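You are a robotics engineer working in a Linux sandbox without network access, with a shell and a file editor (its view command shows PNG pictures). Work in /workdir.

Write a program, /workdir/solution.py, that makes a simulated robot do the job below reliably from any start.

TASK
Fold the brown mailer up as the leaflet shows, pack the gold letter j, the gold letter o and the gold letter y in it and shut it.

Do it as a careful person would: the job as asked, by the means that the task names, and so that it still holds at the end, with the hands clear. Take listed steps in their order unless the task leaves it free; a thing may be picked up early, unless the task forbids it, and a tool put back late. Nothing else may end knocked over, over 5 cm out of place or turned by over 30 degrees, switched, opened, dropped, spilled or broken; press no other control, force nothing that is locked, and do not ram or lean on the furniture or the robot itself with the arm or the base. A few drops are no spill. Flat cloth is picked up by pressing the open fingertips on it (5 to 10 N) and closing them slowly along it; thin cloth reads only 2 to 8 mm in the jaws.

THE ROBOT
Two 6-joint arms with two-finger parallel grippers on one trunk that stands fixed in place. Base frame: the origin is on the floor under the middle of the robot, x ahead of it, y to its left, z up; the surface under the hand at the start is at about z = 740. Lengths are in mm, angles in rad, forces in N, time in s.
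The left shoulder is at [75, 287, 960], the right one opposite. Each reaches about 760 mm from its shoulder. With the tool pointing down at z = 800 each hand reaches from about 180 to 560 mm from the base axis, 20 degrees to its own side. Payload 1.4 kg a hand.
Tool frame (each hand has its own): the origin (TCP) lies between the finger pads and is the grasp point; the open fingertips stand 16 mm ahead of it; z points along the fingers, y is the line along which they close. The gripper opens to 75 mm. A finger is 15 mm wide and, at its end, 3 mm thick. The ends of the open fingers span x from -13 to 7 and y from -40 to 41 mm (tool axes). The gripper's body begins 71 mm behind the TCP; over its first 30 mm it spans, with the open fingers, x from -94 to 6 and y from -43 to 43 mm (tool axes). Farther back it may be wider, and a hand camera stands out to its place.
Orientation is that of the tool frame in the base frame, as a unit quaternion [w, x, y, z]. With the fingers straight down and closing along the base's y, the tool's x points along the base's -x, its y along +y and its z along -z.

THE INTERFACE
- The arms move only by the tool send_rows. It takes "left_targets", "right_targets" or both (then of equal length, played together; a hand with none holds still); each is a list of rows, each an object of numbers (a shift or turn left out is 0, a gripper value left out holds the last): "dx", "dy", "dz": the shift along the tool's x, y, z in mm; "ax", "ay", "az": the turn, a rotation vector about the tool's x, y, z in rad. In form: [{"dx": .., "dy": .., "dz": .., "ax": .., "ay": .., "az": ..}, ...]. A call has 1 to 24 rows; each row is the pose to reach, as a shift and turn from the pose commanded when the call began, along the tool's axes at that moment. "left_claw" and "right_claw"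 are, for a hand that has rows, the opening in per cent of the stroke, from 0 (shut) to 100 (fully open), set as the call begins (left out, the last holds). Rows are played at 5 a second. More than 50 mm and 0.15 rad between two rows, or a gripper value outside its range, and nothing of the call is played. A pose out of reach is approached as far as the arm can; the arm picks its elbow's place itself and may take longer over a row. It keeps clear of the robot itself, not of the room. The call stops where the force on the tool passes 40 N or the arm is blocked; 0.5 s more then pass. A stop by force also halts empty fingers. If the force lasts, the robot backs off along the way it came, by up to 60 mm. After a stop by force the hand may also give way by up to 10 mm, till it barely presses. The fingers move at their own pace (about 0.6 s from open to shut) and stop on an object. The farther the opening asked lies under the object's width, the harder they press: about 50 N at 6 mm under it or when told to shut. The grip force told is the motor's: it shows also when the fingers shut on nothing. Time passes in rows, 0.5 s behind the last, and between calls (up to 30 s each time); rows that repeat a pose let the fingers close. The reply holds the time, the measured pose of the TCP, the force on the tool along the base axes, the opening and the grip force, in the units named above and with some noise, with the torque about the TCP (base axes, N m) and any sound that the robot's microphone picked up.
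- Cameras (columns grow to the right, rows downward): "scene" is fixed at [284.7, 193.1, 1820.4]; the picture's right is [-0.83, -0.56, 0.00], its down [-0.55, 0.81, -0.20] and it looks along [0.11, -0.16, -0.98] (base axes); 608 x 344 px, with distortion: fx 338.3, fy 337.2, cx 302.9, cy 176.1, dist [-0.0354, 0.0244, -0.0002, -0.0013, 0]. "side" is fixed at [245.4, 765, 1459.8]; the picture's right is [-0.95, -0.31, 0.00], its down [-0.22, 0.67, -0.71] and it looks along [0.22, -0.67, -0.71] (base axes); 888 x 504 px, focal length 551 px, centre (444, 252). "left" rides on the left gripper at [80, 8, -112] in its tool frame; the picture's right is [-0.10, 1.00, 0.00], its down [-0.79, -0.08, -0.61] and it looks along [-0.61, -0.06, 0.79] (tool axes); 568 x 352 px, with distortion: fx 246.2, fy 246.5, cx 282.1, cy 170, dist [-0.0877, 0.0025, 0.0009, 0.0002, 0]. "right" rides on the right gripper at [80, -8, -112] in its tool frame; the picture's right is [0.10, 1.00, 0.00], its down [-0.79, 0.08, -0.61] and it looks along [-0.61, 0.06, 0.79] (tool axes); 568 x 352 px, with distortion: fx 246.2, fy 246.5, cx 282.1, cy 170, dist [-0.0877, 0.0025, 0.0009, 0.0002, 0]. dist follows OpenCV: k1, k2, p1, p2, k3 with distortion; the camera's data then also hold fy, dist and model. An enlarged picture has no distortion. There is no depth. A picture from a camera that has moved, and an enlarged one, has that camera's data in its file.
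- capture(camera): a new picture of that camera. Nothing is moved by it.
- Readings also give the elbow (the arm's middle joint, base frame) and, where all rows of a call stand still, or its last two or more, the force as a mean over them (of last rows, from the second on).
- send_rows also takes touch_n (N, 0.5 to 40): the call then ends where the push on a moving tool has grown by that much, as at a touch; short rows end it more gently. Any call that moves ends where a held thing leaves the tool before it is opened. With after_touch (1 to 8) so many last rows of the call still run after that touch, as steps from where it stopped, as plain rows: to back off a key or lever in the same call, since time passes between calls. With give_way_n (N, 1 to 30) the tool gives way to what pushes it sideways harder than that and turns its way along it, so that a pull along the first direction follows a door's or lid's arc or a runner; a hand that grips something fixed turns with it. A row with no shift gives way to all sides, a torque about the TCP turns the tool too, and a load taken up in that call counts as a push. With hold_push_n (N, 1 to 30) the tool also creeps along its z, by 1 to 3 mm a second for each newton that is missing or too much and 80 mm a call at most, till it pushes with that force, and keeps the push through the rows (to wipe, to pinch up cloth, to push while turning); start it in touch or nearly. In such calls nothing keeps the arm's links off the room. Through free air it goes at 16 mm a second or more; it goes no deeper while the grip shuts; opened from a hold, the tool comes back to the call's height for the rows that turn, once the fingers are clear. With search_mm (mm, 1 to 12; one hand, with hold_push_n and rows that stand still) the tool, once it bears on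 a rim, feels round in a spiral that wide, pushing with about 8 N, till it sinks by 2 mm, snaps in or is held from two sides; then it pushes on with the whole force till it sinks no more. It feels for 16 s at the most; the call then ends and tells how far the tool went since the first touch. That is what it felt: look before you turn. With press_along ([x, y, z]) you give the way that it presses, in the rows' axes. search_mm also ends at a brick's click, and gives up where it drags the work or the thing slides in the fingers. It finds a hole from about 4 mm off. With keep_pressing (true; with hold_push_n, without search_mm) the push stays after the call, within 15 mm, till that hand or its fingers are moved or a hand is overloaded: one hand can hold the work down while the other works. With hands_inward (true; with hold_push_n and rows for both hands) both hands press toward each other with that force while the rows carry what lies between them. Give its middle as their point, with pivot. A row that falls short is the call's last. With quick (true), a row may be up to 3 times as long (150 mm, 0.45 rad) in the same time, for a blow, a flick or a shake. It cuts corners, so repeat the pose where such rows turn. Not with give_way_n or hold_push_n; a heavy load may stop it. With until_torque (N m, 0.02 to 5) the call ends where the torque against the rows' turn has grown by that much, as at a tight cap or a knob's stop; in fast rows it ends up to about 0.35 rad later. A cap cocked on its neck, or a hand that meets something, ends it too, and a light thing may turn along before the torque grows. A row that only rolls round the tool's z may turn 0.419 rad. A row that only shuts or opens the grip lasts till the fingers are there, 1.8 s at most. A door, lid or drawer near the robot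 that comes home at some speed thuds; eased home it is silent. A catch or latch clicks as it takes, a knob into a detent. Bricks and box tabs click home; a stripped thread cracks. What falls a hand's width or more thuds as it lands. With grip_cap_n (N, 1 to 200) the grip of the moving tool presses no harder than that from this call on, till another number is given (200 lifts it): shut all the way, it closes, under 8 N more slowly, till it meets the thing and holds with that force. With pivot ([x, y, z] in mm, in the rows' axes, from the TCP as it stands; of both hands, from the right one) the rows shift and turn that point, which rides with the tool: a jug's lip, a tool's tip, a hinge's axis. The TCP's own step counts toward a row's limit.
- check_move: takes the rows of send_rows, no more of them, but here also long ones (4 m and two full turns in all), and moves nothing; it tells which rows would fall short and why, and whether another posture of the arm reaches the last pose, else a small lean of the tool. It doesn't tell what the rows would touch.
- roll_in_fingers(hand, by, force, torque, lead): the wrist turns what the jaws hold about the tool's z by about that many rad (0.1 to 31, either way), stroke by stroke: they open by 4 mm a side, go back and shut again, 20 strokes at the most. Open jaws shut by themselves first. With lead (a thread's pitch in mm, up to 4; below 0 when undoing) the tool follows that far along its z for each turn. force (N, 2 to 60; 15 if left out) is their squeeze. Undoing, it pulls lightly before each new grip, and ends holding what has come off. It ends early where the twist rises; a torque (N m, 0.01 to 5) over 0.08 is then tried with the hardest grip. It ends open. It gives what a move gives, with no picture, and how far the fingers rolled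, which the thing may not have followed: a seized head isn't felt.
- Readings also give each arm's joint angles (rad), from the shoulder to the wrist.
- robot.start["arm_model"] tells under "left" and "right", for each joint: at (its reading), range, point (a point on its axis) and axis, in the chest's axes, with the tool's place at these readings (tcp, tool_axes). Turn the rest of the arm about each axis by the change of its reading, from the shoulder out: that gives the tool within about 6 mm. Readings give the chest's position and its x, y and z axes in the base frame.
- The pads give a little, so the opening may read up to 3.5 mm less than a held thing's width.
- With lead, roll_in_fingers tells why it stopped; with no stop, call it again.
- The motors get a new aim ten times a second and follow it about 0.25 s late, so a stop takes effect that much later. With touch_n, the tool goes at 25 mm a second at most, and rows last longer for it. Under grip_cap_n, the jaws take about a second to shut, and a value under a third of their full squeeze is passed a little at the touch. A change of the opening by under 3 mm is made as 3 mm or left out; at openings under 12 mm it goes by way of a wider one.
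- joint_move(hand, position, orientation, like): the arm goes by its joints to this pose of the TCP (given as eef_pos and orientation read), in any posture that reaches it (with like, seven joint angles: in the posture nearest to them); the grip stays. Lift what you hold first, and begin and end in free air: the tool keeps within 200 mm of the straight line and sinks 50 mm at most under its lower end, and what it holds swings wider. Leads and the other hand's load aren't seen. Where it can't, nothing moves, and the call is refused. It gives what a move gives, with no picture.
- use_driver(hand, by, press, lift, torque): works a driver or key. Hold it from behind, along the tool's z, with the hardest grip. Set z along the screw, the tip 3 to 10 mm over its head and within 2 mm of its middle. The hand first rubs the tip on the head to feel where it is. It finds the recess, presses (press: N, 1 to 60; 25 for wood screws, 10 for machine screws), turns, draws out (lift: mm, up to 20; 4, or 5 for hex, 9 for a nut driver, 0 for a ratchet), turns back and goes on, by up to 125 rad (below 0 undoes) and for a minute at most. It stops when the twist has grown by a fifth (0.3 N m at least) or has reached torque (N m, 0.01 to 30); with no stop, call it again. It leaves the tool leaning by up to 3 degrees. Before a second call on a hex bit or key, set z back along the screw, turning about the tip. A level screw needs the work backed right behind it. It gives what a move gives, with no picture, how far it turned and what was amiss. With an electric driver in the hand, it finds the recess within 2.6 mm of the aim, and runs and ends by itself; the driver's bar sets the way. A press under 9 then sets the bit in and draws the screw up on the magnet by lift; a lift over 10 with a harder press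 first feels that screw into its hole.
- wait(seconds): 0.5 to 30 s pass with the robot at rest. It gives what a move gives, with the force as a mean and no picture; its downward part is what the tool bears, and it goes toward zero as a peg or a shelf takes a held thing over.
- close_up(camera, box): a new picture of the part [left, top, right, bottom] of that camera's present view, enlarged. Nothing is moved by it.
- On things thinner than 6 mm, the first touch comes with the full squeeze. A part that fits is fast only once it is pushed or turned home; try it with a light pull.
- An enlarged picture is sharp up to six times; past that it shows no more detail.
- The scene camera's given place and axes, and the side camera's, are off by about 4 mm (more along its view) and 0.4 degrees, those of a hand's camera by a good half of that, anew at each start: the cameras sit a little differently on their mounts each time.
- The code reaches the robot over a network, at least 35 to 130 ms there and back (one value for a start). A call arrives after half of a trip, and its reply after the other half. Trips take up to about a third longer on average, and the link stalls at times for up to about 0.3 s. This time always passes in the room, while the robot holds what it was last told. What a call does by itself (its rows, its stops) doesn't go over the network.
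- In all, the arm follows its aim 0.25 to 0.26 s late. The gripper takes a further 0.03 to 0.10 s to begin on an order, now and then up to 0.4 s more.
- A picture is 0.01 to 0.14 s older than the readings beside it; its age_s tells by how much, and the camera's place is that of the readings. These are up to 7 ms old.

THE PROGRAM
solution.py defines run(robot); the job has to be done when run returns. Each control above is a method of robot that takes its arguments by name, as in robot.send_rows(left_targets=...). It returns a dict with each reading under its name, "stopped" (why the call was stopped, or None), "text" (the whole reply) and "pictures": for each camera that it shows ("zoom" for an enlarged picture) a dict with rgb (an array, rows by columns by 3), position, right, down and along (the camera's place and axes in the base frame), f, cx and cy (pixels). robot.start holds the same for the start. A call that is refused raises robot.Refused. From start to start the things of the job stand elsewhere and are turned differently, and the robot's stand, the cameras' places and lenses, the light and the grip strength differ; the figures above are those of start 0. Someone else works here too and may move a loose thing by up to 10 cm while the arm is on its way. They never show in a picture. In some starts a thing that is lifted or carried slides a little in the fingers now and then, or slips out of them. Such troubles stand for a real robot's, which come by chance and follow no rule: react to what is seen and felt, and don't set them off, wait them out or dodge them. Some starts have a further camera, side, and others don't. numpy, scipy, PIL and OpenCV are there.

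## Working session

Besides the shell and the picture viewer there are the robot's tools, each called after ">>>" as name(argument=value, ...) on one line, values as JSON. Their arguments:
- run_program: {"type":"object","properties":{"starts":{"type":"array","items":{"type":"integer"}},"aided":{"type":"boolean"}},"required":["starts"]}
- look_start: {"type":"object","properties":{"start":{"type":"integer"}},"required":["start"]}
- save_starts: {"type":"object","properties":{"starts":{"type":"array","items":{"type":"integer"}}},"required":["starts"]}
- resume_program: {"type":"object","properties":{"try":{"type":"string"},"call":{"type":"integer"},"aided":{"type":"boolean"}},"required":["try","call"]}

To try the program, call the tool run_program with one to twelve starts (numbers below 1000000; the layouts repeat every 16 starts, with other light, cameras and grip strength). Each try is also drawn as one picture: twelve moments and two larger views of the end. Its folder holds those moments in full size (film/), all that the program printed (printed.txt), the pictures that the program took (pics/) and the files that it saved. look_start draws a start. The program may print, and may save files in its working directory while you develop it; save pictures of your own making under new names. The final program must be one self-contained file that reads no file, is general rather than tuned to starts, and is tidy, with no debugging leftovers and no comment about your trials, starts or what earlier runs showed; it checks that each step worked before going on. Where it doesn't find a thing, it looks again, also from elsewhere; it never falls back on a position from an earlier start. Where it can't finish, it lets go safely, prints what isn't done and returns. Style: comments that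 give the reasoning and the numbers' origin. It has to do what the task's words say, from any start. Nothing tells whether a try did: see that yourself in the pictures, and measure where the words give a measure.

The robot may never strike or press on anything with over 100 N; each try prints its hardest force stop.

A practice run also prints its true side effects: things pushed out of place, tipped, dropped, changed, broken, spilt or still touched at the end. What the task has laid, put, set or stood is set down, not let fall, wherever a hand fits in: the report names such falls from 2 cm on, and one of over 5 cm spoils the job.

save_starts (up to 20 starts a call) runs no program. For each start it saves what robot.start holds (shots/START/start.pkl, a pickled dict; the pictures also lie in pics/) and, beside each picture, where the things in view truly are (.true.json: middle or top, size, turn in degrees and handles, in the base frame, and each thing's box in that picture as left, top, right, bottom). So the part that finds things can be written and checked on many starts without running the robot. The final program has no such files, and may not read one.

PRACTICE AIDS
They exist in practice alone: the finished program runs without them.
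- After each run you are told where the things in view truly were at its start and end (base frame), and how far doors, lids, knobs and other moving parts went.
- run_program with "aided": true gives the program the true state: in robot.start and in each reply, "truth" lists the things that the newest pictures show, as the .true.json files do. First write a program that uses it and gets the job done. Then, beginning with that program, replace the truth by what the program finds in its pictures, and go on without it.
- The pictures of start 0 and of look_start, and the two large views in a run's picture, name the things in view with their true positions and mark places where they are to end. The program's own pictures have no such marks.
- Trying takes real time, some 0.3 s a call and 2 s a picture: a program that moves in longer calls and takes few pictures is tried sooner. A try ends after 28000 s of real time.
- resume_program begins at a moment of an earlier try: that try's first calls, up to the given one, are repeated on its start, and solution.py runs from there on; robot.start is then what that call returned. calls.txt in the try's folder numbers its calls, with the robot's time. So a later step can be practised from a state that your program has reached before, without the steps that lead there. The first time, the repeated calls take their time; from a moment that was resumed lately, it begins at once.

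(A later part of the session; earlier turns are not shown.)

```bash
cd /workdir/dev; cat k1_geom.py k2_model.py k3_vision.py
```

```text
import contextlib
import itertools
import re

import numpy as np
import cv2
from scipy.ndimage import map_coordinates
from scipy.optimize import least_squares
from scipy.spatial import cKDTree
from scipy.spatial.transform import Rotation

TABLE = 740.0          # height of the table top
DEG = np.pi / 180


# --------------------------------------------------------------------------
# Poses are 4 x 4 matrices, in mm.
# --------------------------------------------------------------------------

def rot(vector):
    angle = float(np.linalg.norm(vector))
    if angle < 1e-12:
        return np.eye(3)
    x, y, z = np.asarray(vector, float) / angle
    k = np.array([[0, -z, y], [z, 0, -x], [-y, x, 0]])
    return np.eye(3) + np.sin(angle) * k + (1 - np.cos(angle)) * k @ k


def rx(a):
    return np.array([[1, 0, 0], [0, np.cos(a), -np.sin(a)], [0, np.sin(a), np.cos(a)]])


def ry(a):
    return np.array([[np.cos(a), 0, np.sin(a)], [0, 1, 0], [-np.sin(a), 0, np.cos(a)]])


def rz(a):
    return np.array([[np.cos(a), -np.sin(a), 0], [np.sin(a), np.cos(a), 0], [0, 0, 1]])


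def rotvec(matrix):
    return Rotation.from_matrix(matrix).as_rotvec()


def unit(vector):
    vector = np.asarray(vector, float)
    return vector / np.linalg.norm(vector)


def pose(position=(0, 0, 0), matrix=None):
    result = np.eye(4)
    result[:3, 3] = position
    if matrix is not None:
        result[:3, :3] = matrix
    return result


def inv(t):
    return pose(-t[:3, :3].T @ t[:3, 3], t[:3, :3].T)


def apply(t, points):
    return np.asarray(points, float) @ t[:3, :3].T + t[:3, 3]


def twist(x):
    return pose(x[:3], rot(x[3:]))


def untwist(t):
    return np.r_[t[:3, 3], rotvec(t[:3, :3])]


def shifted(t, offset):
    return pose(offset) @ t


def between(a, b, share):
    turn = rotvec(a[:3, :3].T @ b[:3, :3])
    return pose(a[:3, 3] + share * (b[:3, 3] - a[:3, 3]), a[:3, :3] @ rot(share * turn))


def gap(a, b, radius=100):
    """How far two poses are apart, at most, for a point within radius of their origin."""
    step = untwist(inv(a) @ b)
    return np.linalg.norm(step[:3]) + radius * np.linalg.norm(step[3:])


def hinge(point, axis, angle):
    matrix = rot(np.asarray(axis, float) * angle)
    return pose(np.asarray(point, float) - matrix @ point, matrix)


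def from_quaternion(q):
    return Rotation.from_quat([q[1], q[2], q[3], q[0]]).as_matrix()


def to_quaternion(matrix):
    x, y, z, w = Rotation.from_matrix(matrix).as_quat()
    return [float(w), float(x), float(y), float(z)]


# --------------------------------------------------------------------------
# The arm.  Lengths and ranges are those of robot.start["arm_model"].
# Joints: swing, shoulder, elbow, wrist pitch, wrist yaw, roll, with the signs
# made alike for both arms.  side is +1 for the left and -1 for the right.
# --------------------------------------------------------------------------

UPPER_ARM, FOREARM, FOREARM_KINK, WRIST_LINK = 264.0, 252.2, 0.2402, 74.0
WRIST_TO_TCP = np.array([44.0, 0.0, 166.4])
JOINT_LOW = np.array([-2.5, -1.53, 0.24, -1.535, -1.535, -2.059])
JOINT_HIGH = np.array([2.5, 2.05, 3.05, 1.535, 1.535, 2.059])


def arm_root(side):
    return np.array([60.0, 300.0 * side, 960.0])


def arm_points(side, q):
    """Shoulder, elbow, wrist pitch joint, wrist centre, and the tool's pose."""
    swing = rz(q[0])
    angles = (q[1], q[1] + q[2] - FOREARM_KINK, q[1] + q[2] + q[3])
    points = [arm_root(side) + 20 * swing[:, 0]]
    for length, angle in zip((UPPER_ARM, FOREARM, WRIST_LINK), angles):
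        points.append(points[-1] + length * (swing @ [np.sin(angle), 0, np.cos(angle)]))
    matrix = swing @ ry(angles[2]) @ rx(q[4]) @ rz(q[5])
    return points, pose(points[-1] + matrix @ WRIST_TO_TCP, matrix)


def forward(side, q):
    return arm_points(side, q)[1]


def inverse(side, tool):
    """Joint angles for a tool pose, and how far (rad) they are inside their ranges."""
    wrist = tool[:3, 3] - tool[:3, :3] @ WRIST_TO_TCP - arm_root(side)
    swing = np.arctan2(wrist[1], wrist[0])
    local = rz(-swing) @ tool[:3, :3]
    pitch = np.arctan2(local[0, 2], local[2, 2]) % (2 * np.pi)
    yaw = -np.arcsin(np.clip(local[1, 2], -1, 1))
    roll = np.arctan2(local[1, 0], local[1, 1])
    out = np.hypot(wrist[0], wrist[1]) - 20 - WRIST_LINK * np.sin(pitch)
    up = wrist[2] - WRIST_LINK * np.cos(pitch)
    span = np.hypot(out, up)
    bend = np.arccos(np.clip((span ** 2 - UPPER_ARM ** 2 - FOREARM ** 2) / (2 * UPPER_ARM * FOREARM), -1, 1))
    shoulder = np.arctan2(out, up) - np.arctan2(FOREARM * np.sin(bend), UPPER_ARM + FOREARM * np.cos(bend))
    elbow = bend + FOREARM_KINK
    q = np.array([swing, shoulder, elbow, pitch - shoulder - elbow, yaw, roll])
    stretch = (UPPER_ARM + FOREARM - span) / 150
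    return q, min((q - JOINT_LOW).min(), (JOINT_HIGH - q).min(), stretch)


def read_joints(reply, hand, side):
    q = reply[hand + "_joint angles"]
    return np.array([-side * q[0], q[1], q[3], q[4], -side * (q[5] - np.pi / 2), -side * q[6]])
from k1_geom import *  # DEV

# --------------------------------------------------------------------------
# The mailer.  Its frame has the origin on the table under the middle of the
# floor, u toward the lid, v to the left.  The figures were measured on
# enlarged pictures of the flat blank; the creases lie in the card's mid-plane.
# --------------------------------------------------------------------------

CARD = 3.0
WALL_U, WALL_HEIGHT = 61.5, 74.5          # creases of the front and back wall
EAR_V, EAR_END = 95.0, 152.3
SIDE_V, RIM_V, INNER_V, SIDE_END = 98.3, 173.3, 180.1, 252.5
LID_U, TUCK_U, TUCK_END = 136.0, 256.0, 324.7
WING_V, WING_END = 86.0, 152.0


def mirrored(half):
    return half + [(u, -v) for u, v in reversed(half)]


def make_panels():
    """name: (parent, a point of the crease, its axis, corners when flat)."""
    panels = {
        "floor": (None, None, None, mirrored([(-WALL_U, SIDE_V), (WALL_U, SIDE_V)])),
        "front": ("floor", (-WALL_U, 0), (0, 1),
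                  mirrored([(-127.3, 5), (-131, 8.7), (-LID_U, 10), (-LID_U, EAR_V), (-WALL_U, EAR_V)])),
        "back": ("floor", (WALL_U, 0), (0, -1), mirrored([(WALL_U, EAR_V), (LID_U, EAR_V)])),
        "lid": ("back", (LID_U, 0), (0, -1), mirrored([(LID_U, WING_V), (TUCK_U, WING_V)])),
        "tuck": ("lid", (TUCK_U, 0), (0, -1),
                 mirrored([(TUCK_U, 82), (304.7, 82), (312.4, 80.5), (318.8, 76.1), (323.2, 69.7), (TUCK_END, 62)])),
    }
    ear = [(134, EAR_V), (132, 127.7), (118, EAR_END), (68.3, EAR_END), (64.3, 148.3), (64.3, EAR_V)]
    wing = [(139, WING_V), (142, 103), (150, 118), (160, 129.5), (170, 139), (189, WING_END), (225.7, WING_END),
            (249.4, WING_V)]
    inner = [(58.3, INNER_V), (55.7, SIDE_END), (44, SIDE_END), (42.5, 255.7), (22, 255.7), (20.5, SIDE_END)]
    for s in (1, -1):
        for name, parent, crease, corners in (
                ("front ear", "front", EAR_V, [(-u, v) for u, v in ear]),
                ("back ear", "back", EAR_V, ear),
                ("wing", "lid", WING_V, wing),
                ("outer", "floor", SIDE_V, [(-62.5, SIDE_V), (-62.5, RIM_V), (62.5, RIM_V), (62.5, SIDE_V)]),
                ("rim", ("outer", s), RIM_V, [(-58.5, RIM_V), (-58.3, INNER_V), (58.3, INNER_V), (58.5, RIM_V)]),
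                ("inner", ("rim", s), INNER_V,
                 inner + [(-u, v) for u, v in reversed(inner)])):
            panels[name, s] = (parent, (0, s * crease), (s, 0), [(u, s * v) for u, v in corners])
    return panels


PANELS = make_panels()


def panel_poses(angles):
    """Where each panel has gone from its flat place, for crease angles in degrees."""
    poses = {"floor": np.eye(4)}
    for name, (parent, point, axis, _) in PANELS.items():
        if parent is not None:
            poses[name] = poses[parent] @ hinge(np.array([*point, CARD / 2]), (*axis, 0), angles.get(name, 0) * DEG)
    return poses


def card_clearance(points, angles):
    """Least distance of points to the panels that are off the table, each taken as a rectangle."""
    least = np.inf
    for name, place in panel_poses(angles).items():
        if not np.allclose(place, np.eye(4)):
            corners, local = np.array(PANELS[name][3]), apply(inv(place), points)
            beyond = np.maximum([*corners.min(0), 0] - local, local - [*corners.max(0), CARD])
            least = min(least, np.linalg.norm(np.maximum(beyond, 0), axis=1).min())
    return least


def panel_edge(corners):
    """Points every 5 mm round a panel, and the edge's direction there (zero within 3 mm of a corner)."""
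    corners = np.c_[corners, np.zeros(len(corners))]
    points, directions = [], []
    for a, b in zip(corners, np.roll(corners, -1, 0)):
        length = np.linalg.norm(b - a)
        steps = np.linspace(3, length - 3, int(length / 5)) if length > 10 else []
        points += [a] + [a + s * unit(b - a) for s in steps]
        directions += [np.zeros(3)] + [unit(b - a)] * len(steps)
    return np.array(points), np.array(directions)


EDGES = {name: panel_edge(panel[3]) for name, panel in PANELS.items()}


def edge_points(box, angles):
    """For each panel, the points of its edge on its lower and on its upper face."""
    return [apply(box @ place, EDGES[name][0] + [[[0, 0, 0]], [[0, 0, CARD]]])
            for name, place in panel_poses(angles).items()]


def edge_directions(box, angles):
    return np.concatenate([EDGES[name][1] @ (box @ place)[:3, :3].T for name, place in panel_poses(angles).items()])


def station(x, y, degrees):
    return pose([x, y, TABLE], rz(degrees * DEG))


def heading_of(place):
    return np.degrees(np.arctan2(place[1, 0], place[0, 0]))
from k2_model import *  # DEV

# --------------------------------------------------------------------------
# Pictures.  Colours are told by the logarithm of red over blue, which shadows
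# do not change: 0 on the grey table, about 0.45 on card, over 1 on gold.
# --------------------------------------------------------------------------


def camera_pose(picture):
    left, _, right = np.linalg.svd(np.array([picture["right"], picture["down"], picture["along"]], float).T)
    return pose(picture["position"], left @ right)


def sample(layer, at, outside=0.0):
    return map_coordinates(layer, np.moveaxis(at, -1, 0)[::-1], order=1, cval=outside, output=float)


def colours(picture):
    """The logarithms of red over blue and of green over both."""
    red, green, blue = np.moveaxis(picture["rgb"].astype(np.float32) + 8, 2, 0)
    return np.log(red / blue), np.log(green / np.sqrt(red * blue))


def colour_cast(picture, on_hand):
    """The two logarithms of the grey table, which fills most of the scene camera's picture.  A hand's camera
    has the gripper at the foot of its picture, and that is 0.045 redder."""
    hue, leaf = colours(picture)
    if on_hand:
        rows, columns = hue.shape
        gripper = np.s_[rows * 5 // 6:, columns // 3:columns * 2 // 3]
        return np.median(hue[gripper]) - 0.045, np.median(leaf[gripper])
    grey = (picture["rgb"][..., 1] > 60) & (np.abs(hue) < 0.3) & (np.abs(leaf) < 0.15)
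    return np.median(hue[grey]), np.median(leaf[grey])


class Photo:
    """A picture with its camera's true pose, and each pixel's likeness to card and to gold, from 0 to 1."""

    def __init__(self, picture, camera, cast):
        self.picture, self.camera = picture, camera
        red, green, blue = np.moveaxis(picture["rgb"].astype(np.float32) + 8, 2, 0)
        self.brown, self.grey = red - blue * np.exp(cast[0]), (red + green + blue) / 3
        hue, leaf = (cv2.blur(layer - float(off), (2, 2)) for layer, off in zip(colours(picture), cast))
        self.card = np.clip((hue - 0.12) / 0.16, 0, 1) * np.clip((leaf + 0.07) / 0.05, 0, 1)      # not reddish wood
        self.gold = np.clip((hue - 0.7) / 0.25, 0, 1) * np.clip((leaf - 0.08) / 0.1, 0, 1)
        self.clear = np.ones(red.shape, np.uint8)      # 0 where the robot is in the way

    def pixels(self, points):
        seen, lens = apply(inv(self.camera), points), self.picture
        x, y = np.moveaxis(seen[..., :2] / np.maximum(seen[..., 2:], 10), -1, 0)
        if lens.get("dist") is not None:
            k1, k2, p1, p2, k3 = lens["dist"]
            r2 = np.minimum(x * x + y * y, 2.8)        # the lens model folds back far outside the picture
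            k = 1 + k1 * r2 + k2 * r2 ** 2 + k3 * r2 ** 3
            x, y = x * k + 2 * p1 * x * y + p2 * (r2 + 2 * x * x), y * k + p1 * (r2 + 2 * y * y) + 2 * p2 * x * y
        return np.stack([lens["cx"] + lens["f"] * x, lens["cy"] + lens.get("fy", lens["f"]) * y], -1)

    def hide(self, parts):
        for points in parts:
            cv2.fillConvexPoly(self.clear, cv2.convexHull(self.pixels(points).astype(np.int32)), 0)

    def shape(self, box, angles):
        """The mailer's silhouette."""
        mask = np.zeros_like(self.clear)
        for faces in edge_points(box, angles):
            for face in self.pixels(faces):
                cv2.fillPoly(mask, [np.round(face * 8).astype(np.int32)], 1, shift=3)
        return mask

    def evidence(self):
        """Above zero where there is card, below where there is none, zero where that cannot be seen."""
        return (2 * self.card - 1) * self.clear


def level_grid(centre, half, step):
    """Points of a level square; columns run along x, rows along y."""
    ticks = np.arange(-round(half / step), round(half / step) + 1) * step
    return centre + np.stack(np.broadcast_arrays(ticks[None], ticks[:, None], 0), -1)


def search_mailer(photo, box, angles, radius, turns):
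    """The place within radius of box, turned by one of turns (degrees), where the silhouette best covers card.
    Both are laid out on the table's plane in cells of 4 mm."""
    seen = sample(photo.evidence(), photo.pixels(level_grid(box[:3, 3], 400 + radius, 4))).astype(np.float32)
    eye, best = photo.camera[:3, 3], (-np.inf, box)
    for turn in turns:
        trial = box @ pose(matrix=rz(turn * DEG))
        shape = np.zeros((201, 201), np.float32)
        for faces in edge_points(trial, angles):
            cast = eye + (faces[1] - eye) * (eye[2] - TABLE) / (eye[2] - faces[1][:, 2:])
            cv2.fillPoly(shape, [np.round((cast - trial[:3, 3])[:, :2] / 4 + 100).astype(np.int32)], 1)
        # Card in a border of 20 mm counts against a place, or any brown furniture would fit.
        scores = cv2.matchTemplate(seen, 2 * shape - cv2.dilate(shape, np.ones((11, 11))), cv2.TM_CCORR)
        _, score, _, cell = cv2.minMaxLoc(scores)
        if score > best[0]:
            best = score, shifted(trial, [*(np.array(cell) - len(scores) // 2) * 4, 0])
    return best[1]


def rim_of(photo, box, angles):
    """The edge points that lie on the silhouette in plain view: face, number, pixel and outward direction."""
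    points, directions = np.concatenate(edge_points(box, angles), 1), edge_directions(box, angles)
    at = photo.pixels(points)
    along = photo.pixels(points[0] + directions) - at[0]
    length = np.linalg.norm(along, axis=1)
    numbers = np.tile(np.flatnonzero(length > 0.3 * np.median(length[length > 0])), 2)      # not seen end on
    across = along[numbers][:, ::-1] * [1, -1] / length[numbers, None] * np.repeat([1, -1], len(numbers) // 2)[:, None]
    faces = ((at[:, numbers] * across).sum(2)).argmax(0)
    at, shape = at[faces, numbers], photo.shape(box, angles)
    keep = np.all([sample(shape, at + k * across) < 0.3 for k in (2, 4.5, 7)]
                  + [sample(photo.clear, at + k * across) > 0.9 for k in (-6, 6)], 0)
    return faces[keep], numbers[keep], at[keep], across[keep]


def find_edges(photo, at, across, reach):
    """Seek the step from card to table within reach pixels across each rim point.  Gives its offset, or nan.
    The wider the search, the broader a band of card it asks for, to pass over other things' brown edges."""
    band = max(8, reach)       # in half pixels
    steps = np.arange(-2 * reach - band, 2 * reach + band + 1) / 2
    lines = at[:, None] + across[:, None] * steps[:, None]
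    brown, grey, clear = (np.mean([sample(layer, lines + k * across[:, None, ::-1] * [1, -1]) for k in (-1, 0, 1)], 0)
                          for layer in (photo.brown, photo.grey, photo.clear))
    hue = np.where(clear > 0.9, np.clip(brown / (grey + 1), 0, 0.45), np.nan)
    windows = np.lib.stride_tricks.sliding_window_view(hue, 2 * band + 1, axis=1)
    drop = np.nan_to_num(windows[..., 1:band - 2].mean(2) - windows[..., band + 3:-1].mean(2))
    best = np.argmax(drop - 0.002 * np.abs(steps[band:-band]), 1)
    rows, near = np.arange(len(at))[:, None], best[:, None] + band + np.arange(-8, 9)
    weight = np.maximum(-np.diff(brown[rows, near]), 0) ** 2 + 1e-9
    offset = (weight * (steps[near[:, 1:]] - 0.25)).sum(1) / weight.sum(1)
    return np.where(drop[rows[:, 0], best] > 0.18, offset, np.nan)


IN_PLACE = np.array([2.5, 2.5, 0.1, 1e-4, 1e-4, 0.03])   # how far the mailer's pose may be off: mm and rad
ON_TABLE = np.array([20, 20, 0.1, 1e-4, 1e-4, 0.3])
IN_SCENE = np.array([40, 40, 6, 0.007, 0.007, 0.3])      # with the stated errors of the scene camera
IN_HAND = np.array([50, 50, 50, 0.3, 0.3, 0.3])          # seen from a hand whose errors are not yet known
NEAR_HAND = np.array([2, 2, 2, 0.005, 0.005, 0.005])     # and once they are


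class Fit:
    """The mailer's pose and crease angles that fit a photo's edges.  Of so many rim points, a share is met."""

    def __init__(self, photo, box, angles, spread, play=None):
        play = play or {}      # by how many degrees some panels may be off their angles
        scale = np.r_[spread, list(play.values())]

        def state(x):
            moved = x * scale
            return box @ twist(moved[:6]), {**angles, **{n: angles.get(n, 0) + a for n, a in zip(play, moved[6:])}}

        x = np.zeros(len(scale))
        for reach in (24, 14, 7, 4, 3)[int(spread[0] < 10):]:
            faces, numbers, at, across = rim_of(photo, *state(x))
            offset = find_edges(photo, at, across, reach)
            good = np.isfinite(offset)
            found = (at * across).sum(1) + offset

            def misfit(x):
                points = np.concatenate(edge_points(*state(x)), 1)[faces[good], numbers[good]]
                off = ((photo.pixels(points) * across[good]).sum(1) - found[good]) / max(reach / 6, 0.6)
                return np.r_[np.sign(off) * np.sqrt(np.log1p(off ** 2)), x]      # stray edges count little

            fit = least_squares(misfit, x, max_nfev=8, ftol=1e-3, x_scale="jac")
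            x = fit.x
        self.box, self.angles = state(x)
        self.points = len(at)
        self.share = (np.abs(fit.fun[:-len(x)]) < 1.4).sum() / max(self.points, 30)
        self.information = (fit.jac.T @ fit.jac / np.outer(scale, scale))[:6, :6]


def panel_angle(photo, box, angles, name, trials):
    """The one of trials at which the panel explains most card; where nothing tells, the nearest to angles."""
    evidence = photo.evidence()
    return max(trials, key=lambda angle: (evidence * photo.shape(box, {**angles, name: angle})).sum()
               - 0.5 * abs(angle - angles.get(name, 0)))
```

```bash
cd /workdir/dev; cat k4_arm.py k5_letters.py
```

```text
from k3_vision import *  # DEV

# --------------------------------------------------------------------------
# Where a hand truly is.  The motors' readings are off by an offset in each
# joint, a shift and tilt of the arm's root and some sag under the hand's
# weight; the camera also sits a little off on its mount.
# --------------------------------------------------------------------------

#                      joint offsets (rad)                    root (mm, rad)       sag (rad / N m)
ERROR_MEAN = np.r_[0, 0, 0, 0, 0, 0, 0, 0, 0, 0, -0.015, 0.006, 0.011, 0.010, np.zeros(6)]
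ERROR_SPREAD = np.r_[0.012, 0.012, 0.03, 0.06, 0.03, 0.04, 15, 5, 4, 0.008, 0.008, 0.005, 0.005, 0.005,
                     2.5, 2.5, 2.5, 0.004, 0.004, 0.004]


def sag_torques(side, q):
    """Gravity's torque (N m) on elbow, wrist pitch and wrist yaw, from rough link masses."""
    points, tool = arm_points(side, q)
    pitch_axis = rz(q[0])[:, 1]
    yaw_axis = rz(q[0]) @ ry(q[1] + q[2] + q[3])[:, 0]
    masses = [((points[1] + points[2]) / 2, 0.85), ((points[2] + points[3]) / 2, 0.46),
              (apply(tool, [-44, 0, -131]), 0.35), (apply(tool, [-40, 0, -95]), 0.55)]
    return np.array([sum(-9.81e-3 * kg * (axis[0] * (at - joint)[1] - axis[1] * (at - joint)[0])
                         for at, kg in masses[k:])
                     for k, (axis, joint) in enumerate(zip((pitch_axis, pitch_axis, yaw_axis), points[1:]))])


def true_tool(side, errors, read):
    q = inverse(side, read)[0]
    bent = q + errors[:6]
    bent[2:5] += errors[11:14] * sag_torques(side, q)
    root = pose(arm_root(side))
    return root @ twist(np.r_[errors[6:11], 0]) @ inv(root) @ forward(side, bent) @ inv(forward(side, q)) @ read


STIFFNESS = np.array([85.0, 85.0, 80.0, 12.0, 12.0, 11.0])      # N m / rad, from give against felt force


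def pressed(side, tool, force, point):
    """The pose to command so that the soft arm, held at tool, pushes with force (N) at point."""
    q = inverse(side, tool)[0]
    here = forward(side, q)
    local = apply(inv(here), point)
    torques = np.array([(apply(forward(side, q + 1e-5 * step), local) - point) @ force / 1e-2 for step in np.eye(6)])
    give = torques / STIFFNESS
    lead = untwist(inv(here) @ forward(side, q + give))
    # An arm that is about 100 mm or 0.3 rad short of its command counts as blocked: at long reach press less.
    give /= max(1, np.linalg.norm(lead[:3]) / 88, np.linalg.norm(lead[3:]) / 0.26)
    return forward(side, q + give) @ inv(here) @ tool


class Arm:
    def __init__(self, hand, start):
        self.hand, self.side = hand, 1 if hand == "left" else -1
        self.errors = ERROR_MEAN.copy()
        self.sightings = []
        self.adrift = True                 # whether the commanded pose is known only roughly
        self.take(start)
        self.command = self.read.copy()
        self.mount = inv(self.read) @ camera_pose(start["pictures"][hand])

    def take(self, reply):
        self.read = pose(reply[self.hand + "_eef_pos"], from_quaternion(reply[self.hand + "_orientation"]))
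        self.force = np.array(reply[self.hand + "_wrist_force"], float)
        self.width = reply[self.hand + "_width"]

    @property
    def tool(self):
        return true_tool(self.side, self.errors, self.read)

    @property
    def aim(self):
        return true_tool(self.side, self.errors, self.command)

    def reading_for(self, tool):
        read = tool
        for _ in range(4):
            read = twist(untwist(tool @ inv(true_tool(self.side, self.errors, read)) @ read))
        return read

    def margin(self, tool):
        """Room to the nearest limit: of a joint in rad, or of the beam in units of 150 mm."""
        read = self.reading_for(tool)
        return min(inverse(self.side, read)[1], beam_clearance(self.side, read) / 150)

    def swing_path(self, here, there):
        """Poses after here up to there, evenly spaced in the joints, so that none is out of range."""
        start, end = (inverse(self.side, self.reading_for(tool))[0] for tool in (here, there))
        shares = np.linspace(0, 1, int(np.abs(end - start).max() / 0.25) + 2)[1:-1]
        return [true_tool(self.side, self.errors, forward(self.side, start + k * (end - start))) for k in shares] + [there]

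    def camera(self, picture, errors=None):
        """True pose of the hand's camera when it took the picture."""
        errors = self.errors if errors is None else errors
        return true_tool(self.side, errors, camera_pose(picture) @ inv(self.mount)) @ self.mount @ twist(errors[14:])

    def add_sighting(self, photo, box, fit):
        """Refit the errors to all views of the mailer so far.  It lies at box; the photo shows it as in fit."""
        scatter = np.diag([0.55, 0.55, 0.45, 0.0015, 0.0015, 0.0015]) ** 2      # play in the joints
        weight = np.linalg.cholesky(np.linalg.inv(np.linalg.inv(fit.information) + scatter)).T
        self.sightings.append((photo.picture, box, inv(fit.box) @ photo.camera, weight))

        def misfit(x):
            errors = ERROR_MEAN + x * ERROR_SPREAD
            return np.concatenate([x] + [weight @ untwist(seen @ inv(self.camera(picture, errors)) @ box)
                                         for picture, box, seen, weight in self.sightings])

        found = least_squares(misfit, (self.errors - ERROR_MEAN) / ERROR_SPREAD, loss="soft_l1", f_scale=2.5,
                              max_nfev=6)
        self.errors = ERROR_MEAN + found.x * ERROR_SPREAD


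FINGERTIP = 16.0                       # ahead of the TCP
DOWN = np.diag([-1.0, 1.0, -1.0])      # fingers down, closing along y, camera toward the robot


def attitude(heading, lean=0.0, bank=0.0):
    """Tool axes from degrees: the heading of the fingers' slanted edge, the fingertips' lean
    toward that heading, and their lean to the left of it."""
    return rz(heading * DEG) @ rx(bank * DEG) @ ry(-lean * DEG) @ DOWN


def tip_at(point, axes, x=0.0, y=0.0):
    """The tool's pose that puts the fingertips' point (x, y in tool axes) at a place."""
    return pose(np.asarray(point, float) - axes @ [x, y, FINGERTIP], axes)


def hand_points(opening):
    """Points on the hand's edges (tool axes): fingers, slide, motor, and the camera on its stick."""
    points = []
    for z in np.arange(FINGERTIP, -69, -8.4):
        thick = max(3 + 0.152 * (FINGERTIP - z), 6.5 - 0.44 * (z + 7))
        slanted = max(-6 - 1.24 * (FINGERTIP - z), -94)
        points += [[x, s * (opening / 2 + y), z] for x in (slanted, slanted / 2, 7) for y in (0, thick) for s in (1, -1)]
    points += [[x, y, -76] for x in (-94, -44, 6) for y in (-45, 0, 45)]
    points += [[-44 + 32 * np.cos(a), 32 * np.sin(a), z] for a in np.arange(8) * np.pi / 4 for z in (-110, -160, -210)]
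    points += [[x, y, z] for x in (20, 36, 53, 70, 86, 102) for y in (-20, 20) for z in (-105, -135)]
    return np.array(points)


def finger_parts(tool, opening):
    """Sets of points whose hulls cover the slide and each finger."""
    hand = hand_points(opening)
    _, y, z = hand.T
    return [apply(tool, np.r_[hand[part] + [0, 2, 2], hand[part] + [0, -2, 2]])
            for part in ((z < -55) & (z > -80), (y > 0) & (z > -70), (y < 0) & (z > -70))]


def arm_parts(side, read, tool, opening):
    """Sets of points whose hulls cover the links, the fingers with their slide, the motor, and the camera."""
    ball = np.array([unit(v) for v in itertools.product((-1, 0, 1), repeat=3) if any(v)])
    joints = arm_points(side, inverse(side, read)[0])[0]
    hand = hand_points(opening)
    groups = (hand[:, 2] > -80, (hand[:, 2] < -70) & (hand[:, 0] < 10), hand[:, 0] > 10)
    return ([np.r_[a + 58 * ball, b + 58 * ball] for a, b in zip(joints, joints[1:] + [apply(tool, [-44, 0, -215])])]
            + [(apply(tool, hand[group])[:, None] + 10 * ball).reshape(-1, 3) for group in groups])


def beam_clearance(side, tool):
    """Distance that the robot's own check leaves between the hand and the beam that carries the arms."""
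    balls = np.array([[85, 18 * side, -150, 53], [-6, -45, -49, 57], [-6, 45, -49, 57], [-55, 13 * side, -59, 113]])
    at = apply(tool, balls[:, :3])
    return (np.hypot(np.maximum(at[:, 0] - 140, 0), np.maximum(np.abs(at[:, 2] - 825) - 25, 0)) - balls[:, 3]).min()


def wrist_clearance(one, other):
    """Distance to spare before the robot's own check stops the two wrists, 135 mm apart."""
    axis = [[-46, 0, z] for z in (-160, -178, -195)]
    return np.linalg.norm(apply(one, axis)[:, None] - apply(other, axis), axis=2).min() - 135


class Unfinished(Exception):
    """A step did not work and cannot be made good."""


class Setback(Exception):
    """A step went wrong, but may be tried again."""


def expect(condition, trouble):
    if not condition:
        raise Setback(trouble)


def spaced(poses, speed):
    """Rows after the first pose, five a second, at speed (mm/s; 1 rad counts as 160 mm) and within a row's limits."""
    rows = []
    for last, goal in zip(poses, poses[1:]):
        step = untwist(inv(last) @ goal)
        count = int(np.ceil(max(1, np.linalg.norm(step[:3]) / min(speed / 5, 47),
                                np.linalg.norm(step[3:]) / min(speed / 800, 0.14))))
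        rows += [between(last, goal, (k + 1) / count) for k in range(count)]
    return rows


class Hands:
    """Moves both arms through true poses; keeps the commanded poses that rows count from."""

    def __init__(self, robot):
        self.robot = robot
        self.left, self.right = Arm("left", robot.start), Arm("right", robot.start)
        self.clicks = self.stops = 0

    def other(self, arm):
        return self.right if arm is self.left else self.left

    def take(self, reply):
        self.left.take(reply)
        self.right.take(reply)
        self.reply = reply  # DEV
        self.clicks += str(reply.get("heard", "")).count("click")
        if reply["stopped"]:
            for arm in (self.left, self.right):
                arm.command, arm.adrift = arm.read, True
        return reply

    def jump(self, arm, tool):
        """By the joints.  Afterwards the commanded pose is known exactly, whatever it was before."""
        read = arm.reading_for(tool)
        try:
            reply = self.robot.joint_move(hand=arm.hand, position=read[:3, 3].tolist(),
                                          orientation=to_quaternion(read[:3, :3]))
        except self.robot.Refused as refusal:
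            raise Setback(f"the {arm.hand} arm cannot get there: {refusal}") from refusal
        arm.command, arm.adrift = read, False
        self.take(reply)

    def play(self, arm, rows, **options):
        """One call.  Gives the number of rows that are done with."""
        steps = [untwist(inv(arm.command) @ row).tolist() for row in rows]
        options[arm.hand + "_targets"] = [dict(zip(("dx", "dy", "dz", "ax", "ay", "az"), step)) for step in steps]
        poses, arm.command = [arm.command] + rows, rows[-1]
        reply = self.take(self.robot.send_rows(**options))
        if reply["stopped"]:
            # Card often slips from fingers that only guide it; a grip that matters is checked by its width.
            if "left the tool" not in reply["stopped"]:
                self.stops += 1
            return int(re.search(r"stopped in row (\d+)", reply["text"]).group(1)) - 1
        short = re.search(r"row (\d+): [^;]*; short by ([\d.]+) mm and ([\d.]+) rad", reply["text"])
        if not short:
            return len(rows)
        # A row that falls short ends the call, somewhere on the way to that row.
        row, missing = int(short[1]), float(short[2]) + 100 * float(short[3])
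        arm.command = between(poses[row], poses[row - 1], min(missing / (gap(poses[row], poses[row - 1]) + 1e-6), 1))
        arm.adrift = True
        if missing > 22:
            raise Setback(f"a pose was out of the {arm.hand} arm's reach")
        return row

    def move(self, arm, tools, speed, jaws=None, rest=0, **options):
        """Through true poses at speed (mm/s), with the jaws' opening in mm and so many still rows at the end."""
        rows = [arm.reading_for(tool) for tool in spaced([arm.aim] + tools + tools[-1:] * rest, speed)]
        if jaws is not None:
            options[arm.hand + "_claw"] = float(np.clip(jaws / 0.75, 0, 100))
        other, stops = self.other(arm), self.stops
        while rows:
            push = other.command
            rows[:1] = spaced([arm.command, rows[0]], np.inf if self.stops == stops else 40)
            rows = rows[self.play(arm, rows[:24], **options):]
            # A stop slackens both arms: the other one takes up its push again.
            if other.command is not push and gap(push, other.read, 0) > 10:
                self.play(other, spaced([other.command, push], 150))
            # One stop may be the jolt of a first touch, and the move goes on slowly.  A second one is an obstacle.
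            expect(self.stops < stops + 2, f"the {arm.hand} hand is blocked")
from k4_arm import *  # DEV

# --------------------------------------------------------------------------
# The letters: flat prisms whose strokes have round ends.  Their centre lines
# were measured on enlarged pictures; a letter's frame lies on its underside.
# --------------------------------------------------------------------------

LETTER_THICK, STROKE = 16.0, 7.7


def centre_line(corners):
    return np.concatenate([np.linspace(a, b, int(np.hypot(*np.subtract(a, b)) / 1.2) + 2)
                           for a, b in zip(corners, corners[1:])])


LETTERS = {
    "j": centre_line([(14.3, 20.8), (14.3, -8), (12, -15), (7, -19.5), (0, -20.8), (-7, -19.5), (-12, -15), (-14.3, -9)]),
    "o": centre_line([(14.8 * np.cos(a), 20.8 * np.sin(a)) for a in np.linspace(0, 2 * np.pi, 25)]),
    "y": centre_line([(0, -20.8), (0, -0.5), (14.8, 20.8), (0, -0.5), (-14.8, 20.8)]),
}
PAD = np.array([-3.5, 0, 8.5])         # middle of the part of a finger that meets a letter (tool axes)


class Letter:
    def __init__(self, name, line, place, score=0.0):
        self.name, self.line, self.place, self.score = name, line, place, score

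    def points(self, place=None):
        return apply(self.place if place is None else place, np.pad(self.line[::3], ((0, 0), (0, 1))))


def search_letter(photo, guess, radius, turn):
    """Where, within radius and turn (degrees) of the guess, gold best fills the letter's shape and leaves a border
    of 5 mm free.  A perfect match scores 1.  Only what is gold from underside to top is the letter's footprint."""
    def search(place, radius, step, turns):
        grid = level_grid(place[:3, 3], radius + 36, step)
        gold = np.min([sample(photo.gold, photo.pixels(grid + [0, 0, z])) for z in (0, 8, LETTER_THICK)], 0)
        for heading in heading_of(place) + turns:
            off = cKDTree(guess.line).query((level_grid(0, 36, step) @ rz(heading * DEG))[..., :2])[0] - STROKE
            shape = np.clip(-off / step, -1, 1) * (off < 5)
            scores = cv2.matchTemplate(gold.astype(np.float32), shape.astype(np.float32), cv2.TM_CCORR)
            _, score, _, cell = cv2.minMaxLoc(scores)
            at = place[:3, 3] + [*(np.array(cell) - len(scores) // 2) * step, 0]
            yield Letter(guess.name, guess.line, pose(at, rz(heading * DEG)), score / shape[shape > 0].sum())

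    rough = max(search(guess.place, radius, 2, np.arange(-turn, turn + 1, 12)), key=lambda letter: letter.score)
    return max(search(rough.place, 4, 0.75, np.arange(-10, 11, 2)), key=lambda letter: letter.score)


def read_letters(views, radius, least):
    """The letters that are seen near some spots.  views: (photo, spot).  The best matches take their places first,
    since a j also fits much of an o.  A j may lie on its face."""
    shapes = [*LETTERS.items(), ("j", LETTERS["j"] * [-1, 1])]
    matches = [search_letter(photo, Letter(name, line, pose(spot)), radius, 180)
               for photo, spot in views for name, line in shapes]
    found = {}
    for letter in sorted(matches, key=lambda letter: -letter.score):
        if letter.score > least and all(gap(letter.place, other.place, 0) > 20 for other in found.values()):
            found.setdefault(letter.name, letter)
    return found


def letter_grips(letter):
    """(cost, frame, width) of grips from outside; the jaws close along the frame's y.
    A grip is good if the pads meet square faces, also when they are 4 mm off."""
    grips = []
    for turn in range(0, 180, 15):
        along, across = (letter.line @ rz(turn * DEG)[:2, :2]).T

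        def contacts(at):
            past_pad = np.maximum(np.abs(along - at) - 10, 0)
            bulge = np.where(past_pad < STROKE, np.sqrt(np.abs(STROKE ** 2 - past_pad ** 2)), -np.inf)
            low, high = np.argmin(across - bulge), np.argmax(across + bulge)
            return across[low] - bulge[low], across[high] + bulge[high], max(past_pad[[low, high]]) / STROKE

        found = []
        for at in np.arange(along.min() + 2, along.max() - 1, 2.0):
            low, high, slant = np.array([contacts(at + off) for off in (0, -4, 4)]).T
            if slant[0] < 0.3 and slant.max() < 0.6 and np.ptp(high - low) < 5:
                width = high[0] - low[0]
                frame = pose(matrix=rz(turn * DEG)) @ pose([at, (low[0] + high[0]) / 2, 0])
                found.append((2 * slant.mean() + abs(at) / 60 + max(width - 45, 0) / 25, frame, width))
        for narrow in (True, False):
            grips += sorted((g for g in found if (g[2] < 30) == narrow), key=lambda g: g[0])[:1]
    # Held across two strokes, a soft j or y gives way and turns in the fingers.
    narrowest = min(width for _, _, width in grips)
    return [(cost + 4 * (width > narrowest + 8), frame, width) for cost, frame, width in grips]


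def wall_clearance(points):
    """Least distance of points (mailer's frame; last but one axis) to the standing walls, lid and wings."""
    points = np.abs(points) * [0, 1, 0] + points * [1, 0, 1]
    slabs = (([-63, 0, 0], [-60, 100, 78]), ([-63, 90, 0], [63, 100, 78]), ([60, 0, 0], [63, 90, 266]),
             ([60, 0, 78], [63, WING_END, 192]))
    return np.min([np.linalg.norm(np.maximum(np.maximum(low - points, points - high), 0), axis=-1).min(-1)
                   for low, high in slabs], 0)


def gap_to(points, others):
    """Least level distance from points (last but one axis) to the strokes of other letters."""
    if not others:
        return np.full(points.shape[:-2], 50.0)
    distance = cKDTree(np.concatenate(others)[:, :2]).query(points[..., :2])[0]
    return distance.min(-1) - STROKE


def pad_at(frame, lean, height=LETTER_THICK / 2 + 2):
    axes = attitude(0, lean)
    return frame @ pose([0, 0, height] - axes @ PAD, axes)


def backed_off(tool, distance):
    return tool @ pose([0, 0, -distance])


def pick_choices(arm, letter, box, others):
    """(cost, frame on the letter, width, lean) of the ways in which the arm can take a letter, best first."""
    choices = []
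    for cost, grip, width in letter_grips(letter):
        points = hand_points(min(width + 22, 75))
        for frame in (grip, grip @ pose(matrix=rz(np.pi))):
            for lean in (5, 15, 25, 33, 40, 46):
                tool = pad_at(letter.place @ frame, lean)
                if inverse(arm.side, tool)[1] < 0:
                    continue
                room = min(arm.margin(t) for t in (tool, backed_off(tool, 95)))
                placed = apply(tool, points)
                free = min(gap_to(placed[placed[:, 2] < letter.place[2, 3] + LETTER_THICK + 3], others),
                           *(wall_clearance(apply(inv(box) @ backed_off(tool, d), points)) - 6 for d in (0, 50, 95)))
                if room > 0.02 and free > 2:
                    choices.append((cost + abs(lean - 25) / 30 + max(0.15 - room, 0) * 10 + max(8 - free, 0) / 4,
                                    frame, width, lean))
    return sorted(choices, key=lambda choice: choice[0])


def place_choice(arm, letter, frame, width, lean, box, slot, packed):
    """(cost, tool, the letter's pose) in the mailer's frame for setting a held letter down near v = slot.
    It stays 15 mm off the walls, where wings and tuck come down; the middle letter lies farther back than the
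    others, which leaves room between them.  The fingers are thick at their roots, so near a side wall they have
    to lean toward it."""
    spots = np.array([(u, v, CARD) for u in range(-36, 37, 6) for v in slot + np.arange(-32, 33, 4)])
    points = hand_points(width + 10)
    outline = np.concatenate([letter.points(pose(STROKE * rz(a)[:, 0])) for a in np.arange(6) * np.pi / 3])
    rim = apply(inv(pad_at(frame, lean)), outline)
    best = (np.inf, None, None)
    for heading in range(-105, 106, 15):
        lying = pose(matrix=rz(heading * DEG)) @ inv(frame)
        strokes = letter.points(lying) + spots[:, None]
        inside = np.min([strokes[..., 0] + 60, 66 - strokes[..., 0], 90 - np.abs(strokes[..., 1])], 0).min(1) - STROKE
        cost = (np.maximum(15 - inside, 0) / 2 + np.maximum(5 - gap_to(strokes, packed) + STROKE, 0) / 3
                + (((lying[:2, 3] + spots[:, :2] - [-10 if slot else 26, slot]) / [20, 7]) ** 2).sum(1))
        good = np.argsort(cost)[:50]
        for tilt, bank in itertools.product((0, -8, 8, -16, 16), (0, 9, 17, 25) if slot else (0, -9, 9)):
            axes = attitude(heading, lean + tilt, bank * np.sign(slot + 1))
            tool = pose(-axes @ PAD, axes)
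            lowest = apply(tool, rim)[:, 2].argmin()      # let go, the letter settles about this point
            tool[:2, 3] += (apply(lying, outline[lowest]) - apply(tool, rim[lowest]))[:2]
            tool[2, 3] -= apply(tool, np.r_[rim, points[:12]])[:, 2].min()
            slanted = (tilt ** 2 + bank ** 2) / 20 ** 2
            if cost[good[0]] + slanted > best[0] or inverse(arm.side, box @ shifted(tool, [0, slot, 0]))[1] < -0.2:
                continue
            hand = apply(tool, points) + spots[good, None]
            low = hand[:, hand[0, :, 2] < CARD + LETTER_THICK + 3]
            total = (cost[good] + slanted + np.maximum(14 - wall_clearance(hand), 0) ** 2 / 16
                     + np.maximum(4 - gap_to(low, packed), 0) / 2)
            for k in np.argsort(total)[:8]:
                if total[k] >= best[0]:
                    break
                there = shifted(tool, spots[good[k]])
                room = min(inverse(arm.side, box @ shifted(there, [0, 0, z]))[1] for z in (0, 100))
                price = total[k] + max(0.2 - room, 0) * 12
                if room > 0.08 and price < best[0]:
                    best = (price, there, shifted(lying, spots[good[k]]))
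    return best


def way_clear(letter):
    """The shift that brings a packed letter 7 mm clear of where the tuck (u = -47) and the wings (v = 80) sweep."""
    u, v, _ = letter.points().T
    return np.array([max(STROKE - 40 - u.min(), 0), max(STROKE - 73 - v.min(), 0) - max(STROKE - 73 + v.max(), 0), 0])


def stroke_choices(arm, letter, box, packed, opening):
    """(room, tool) in the mailer's frame for grips on a single stroke of a packed letter."""
    line, points = letter.points(), hand_points(opening)
    for (a, b), flip, lean, bank in itertools.product(zip(line, line[2:]), (0, 180), (10, 25), (0, -12, 12)):
        axes = attitude(np.degrees(np.arctan2(*(b - a)[1::-1])) + flip, lean, bank)
        tool = pose((a + b) / 2 + [0, 0, LETTER_THICK / 2 + 4] - axes @ PAD, axes)
        hand = apply(tool, points)
        if inverse(arm.side, box @ tool)[1] > 0.12 and inverse(arm.side, box @ shifted(tool, [0, 0, 100]))[1] > 0.12:
            yield min(gap_to(hand[hand[:, 2] < CARD + 12], packed), wall_clearance(hand) - 3) - abs(bank) / 30, tool
```

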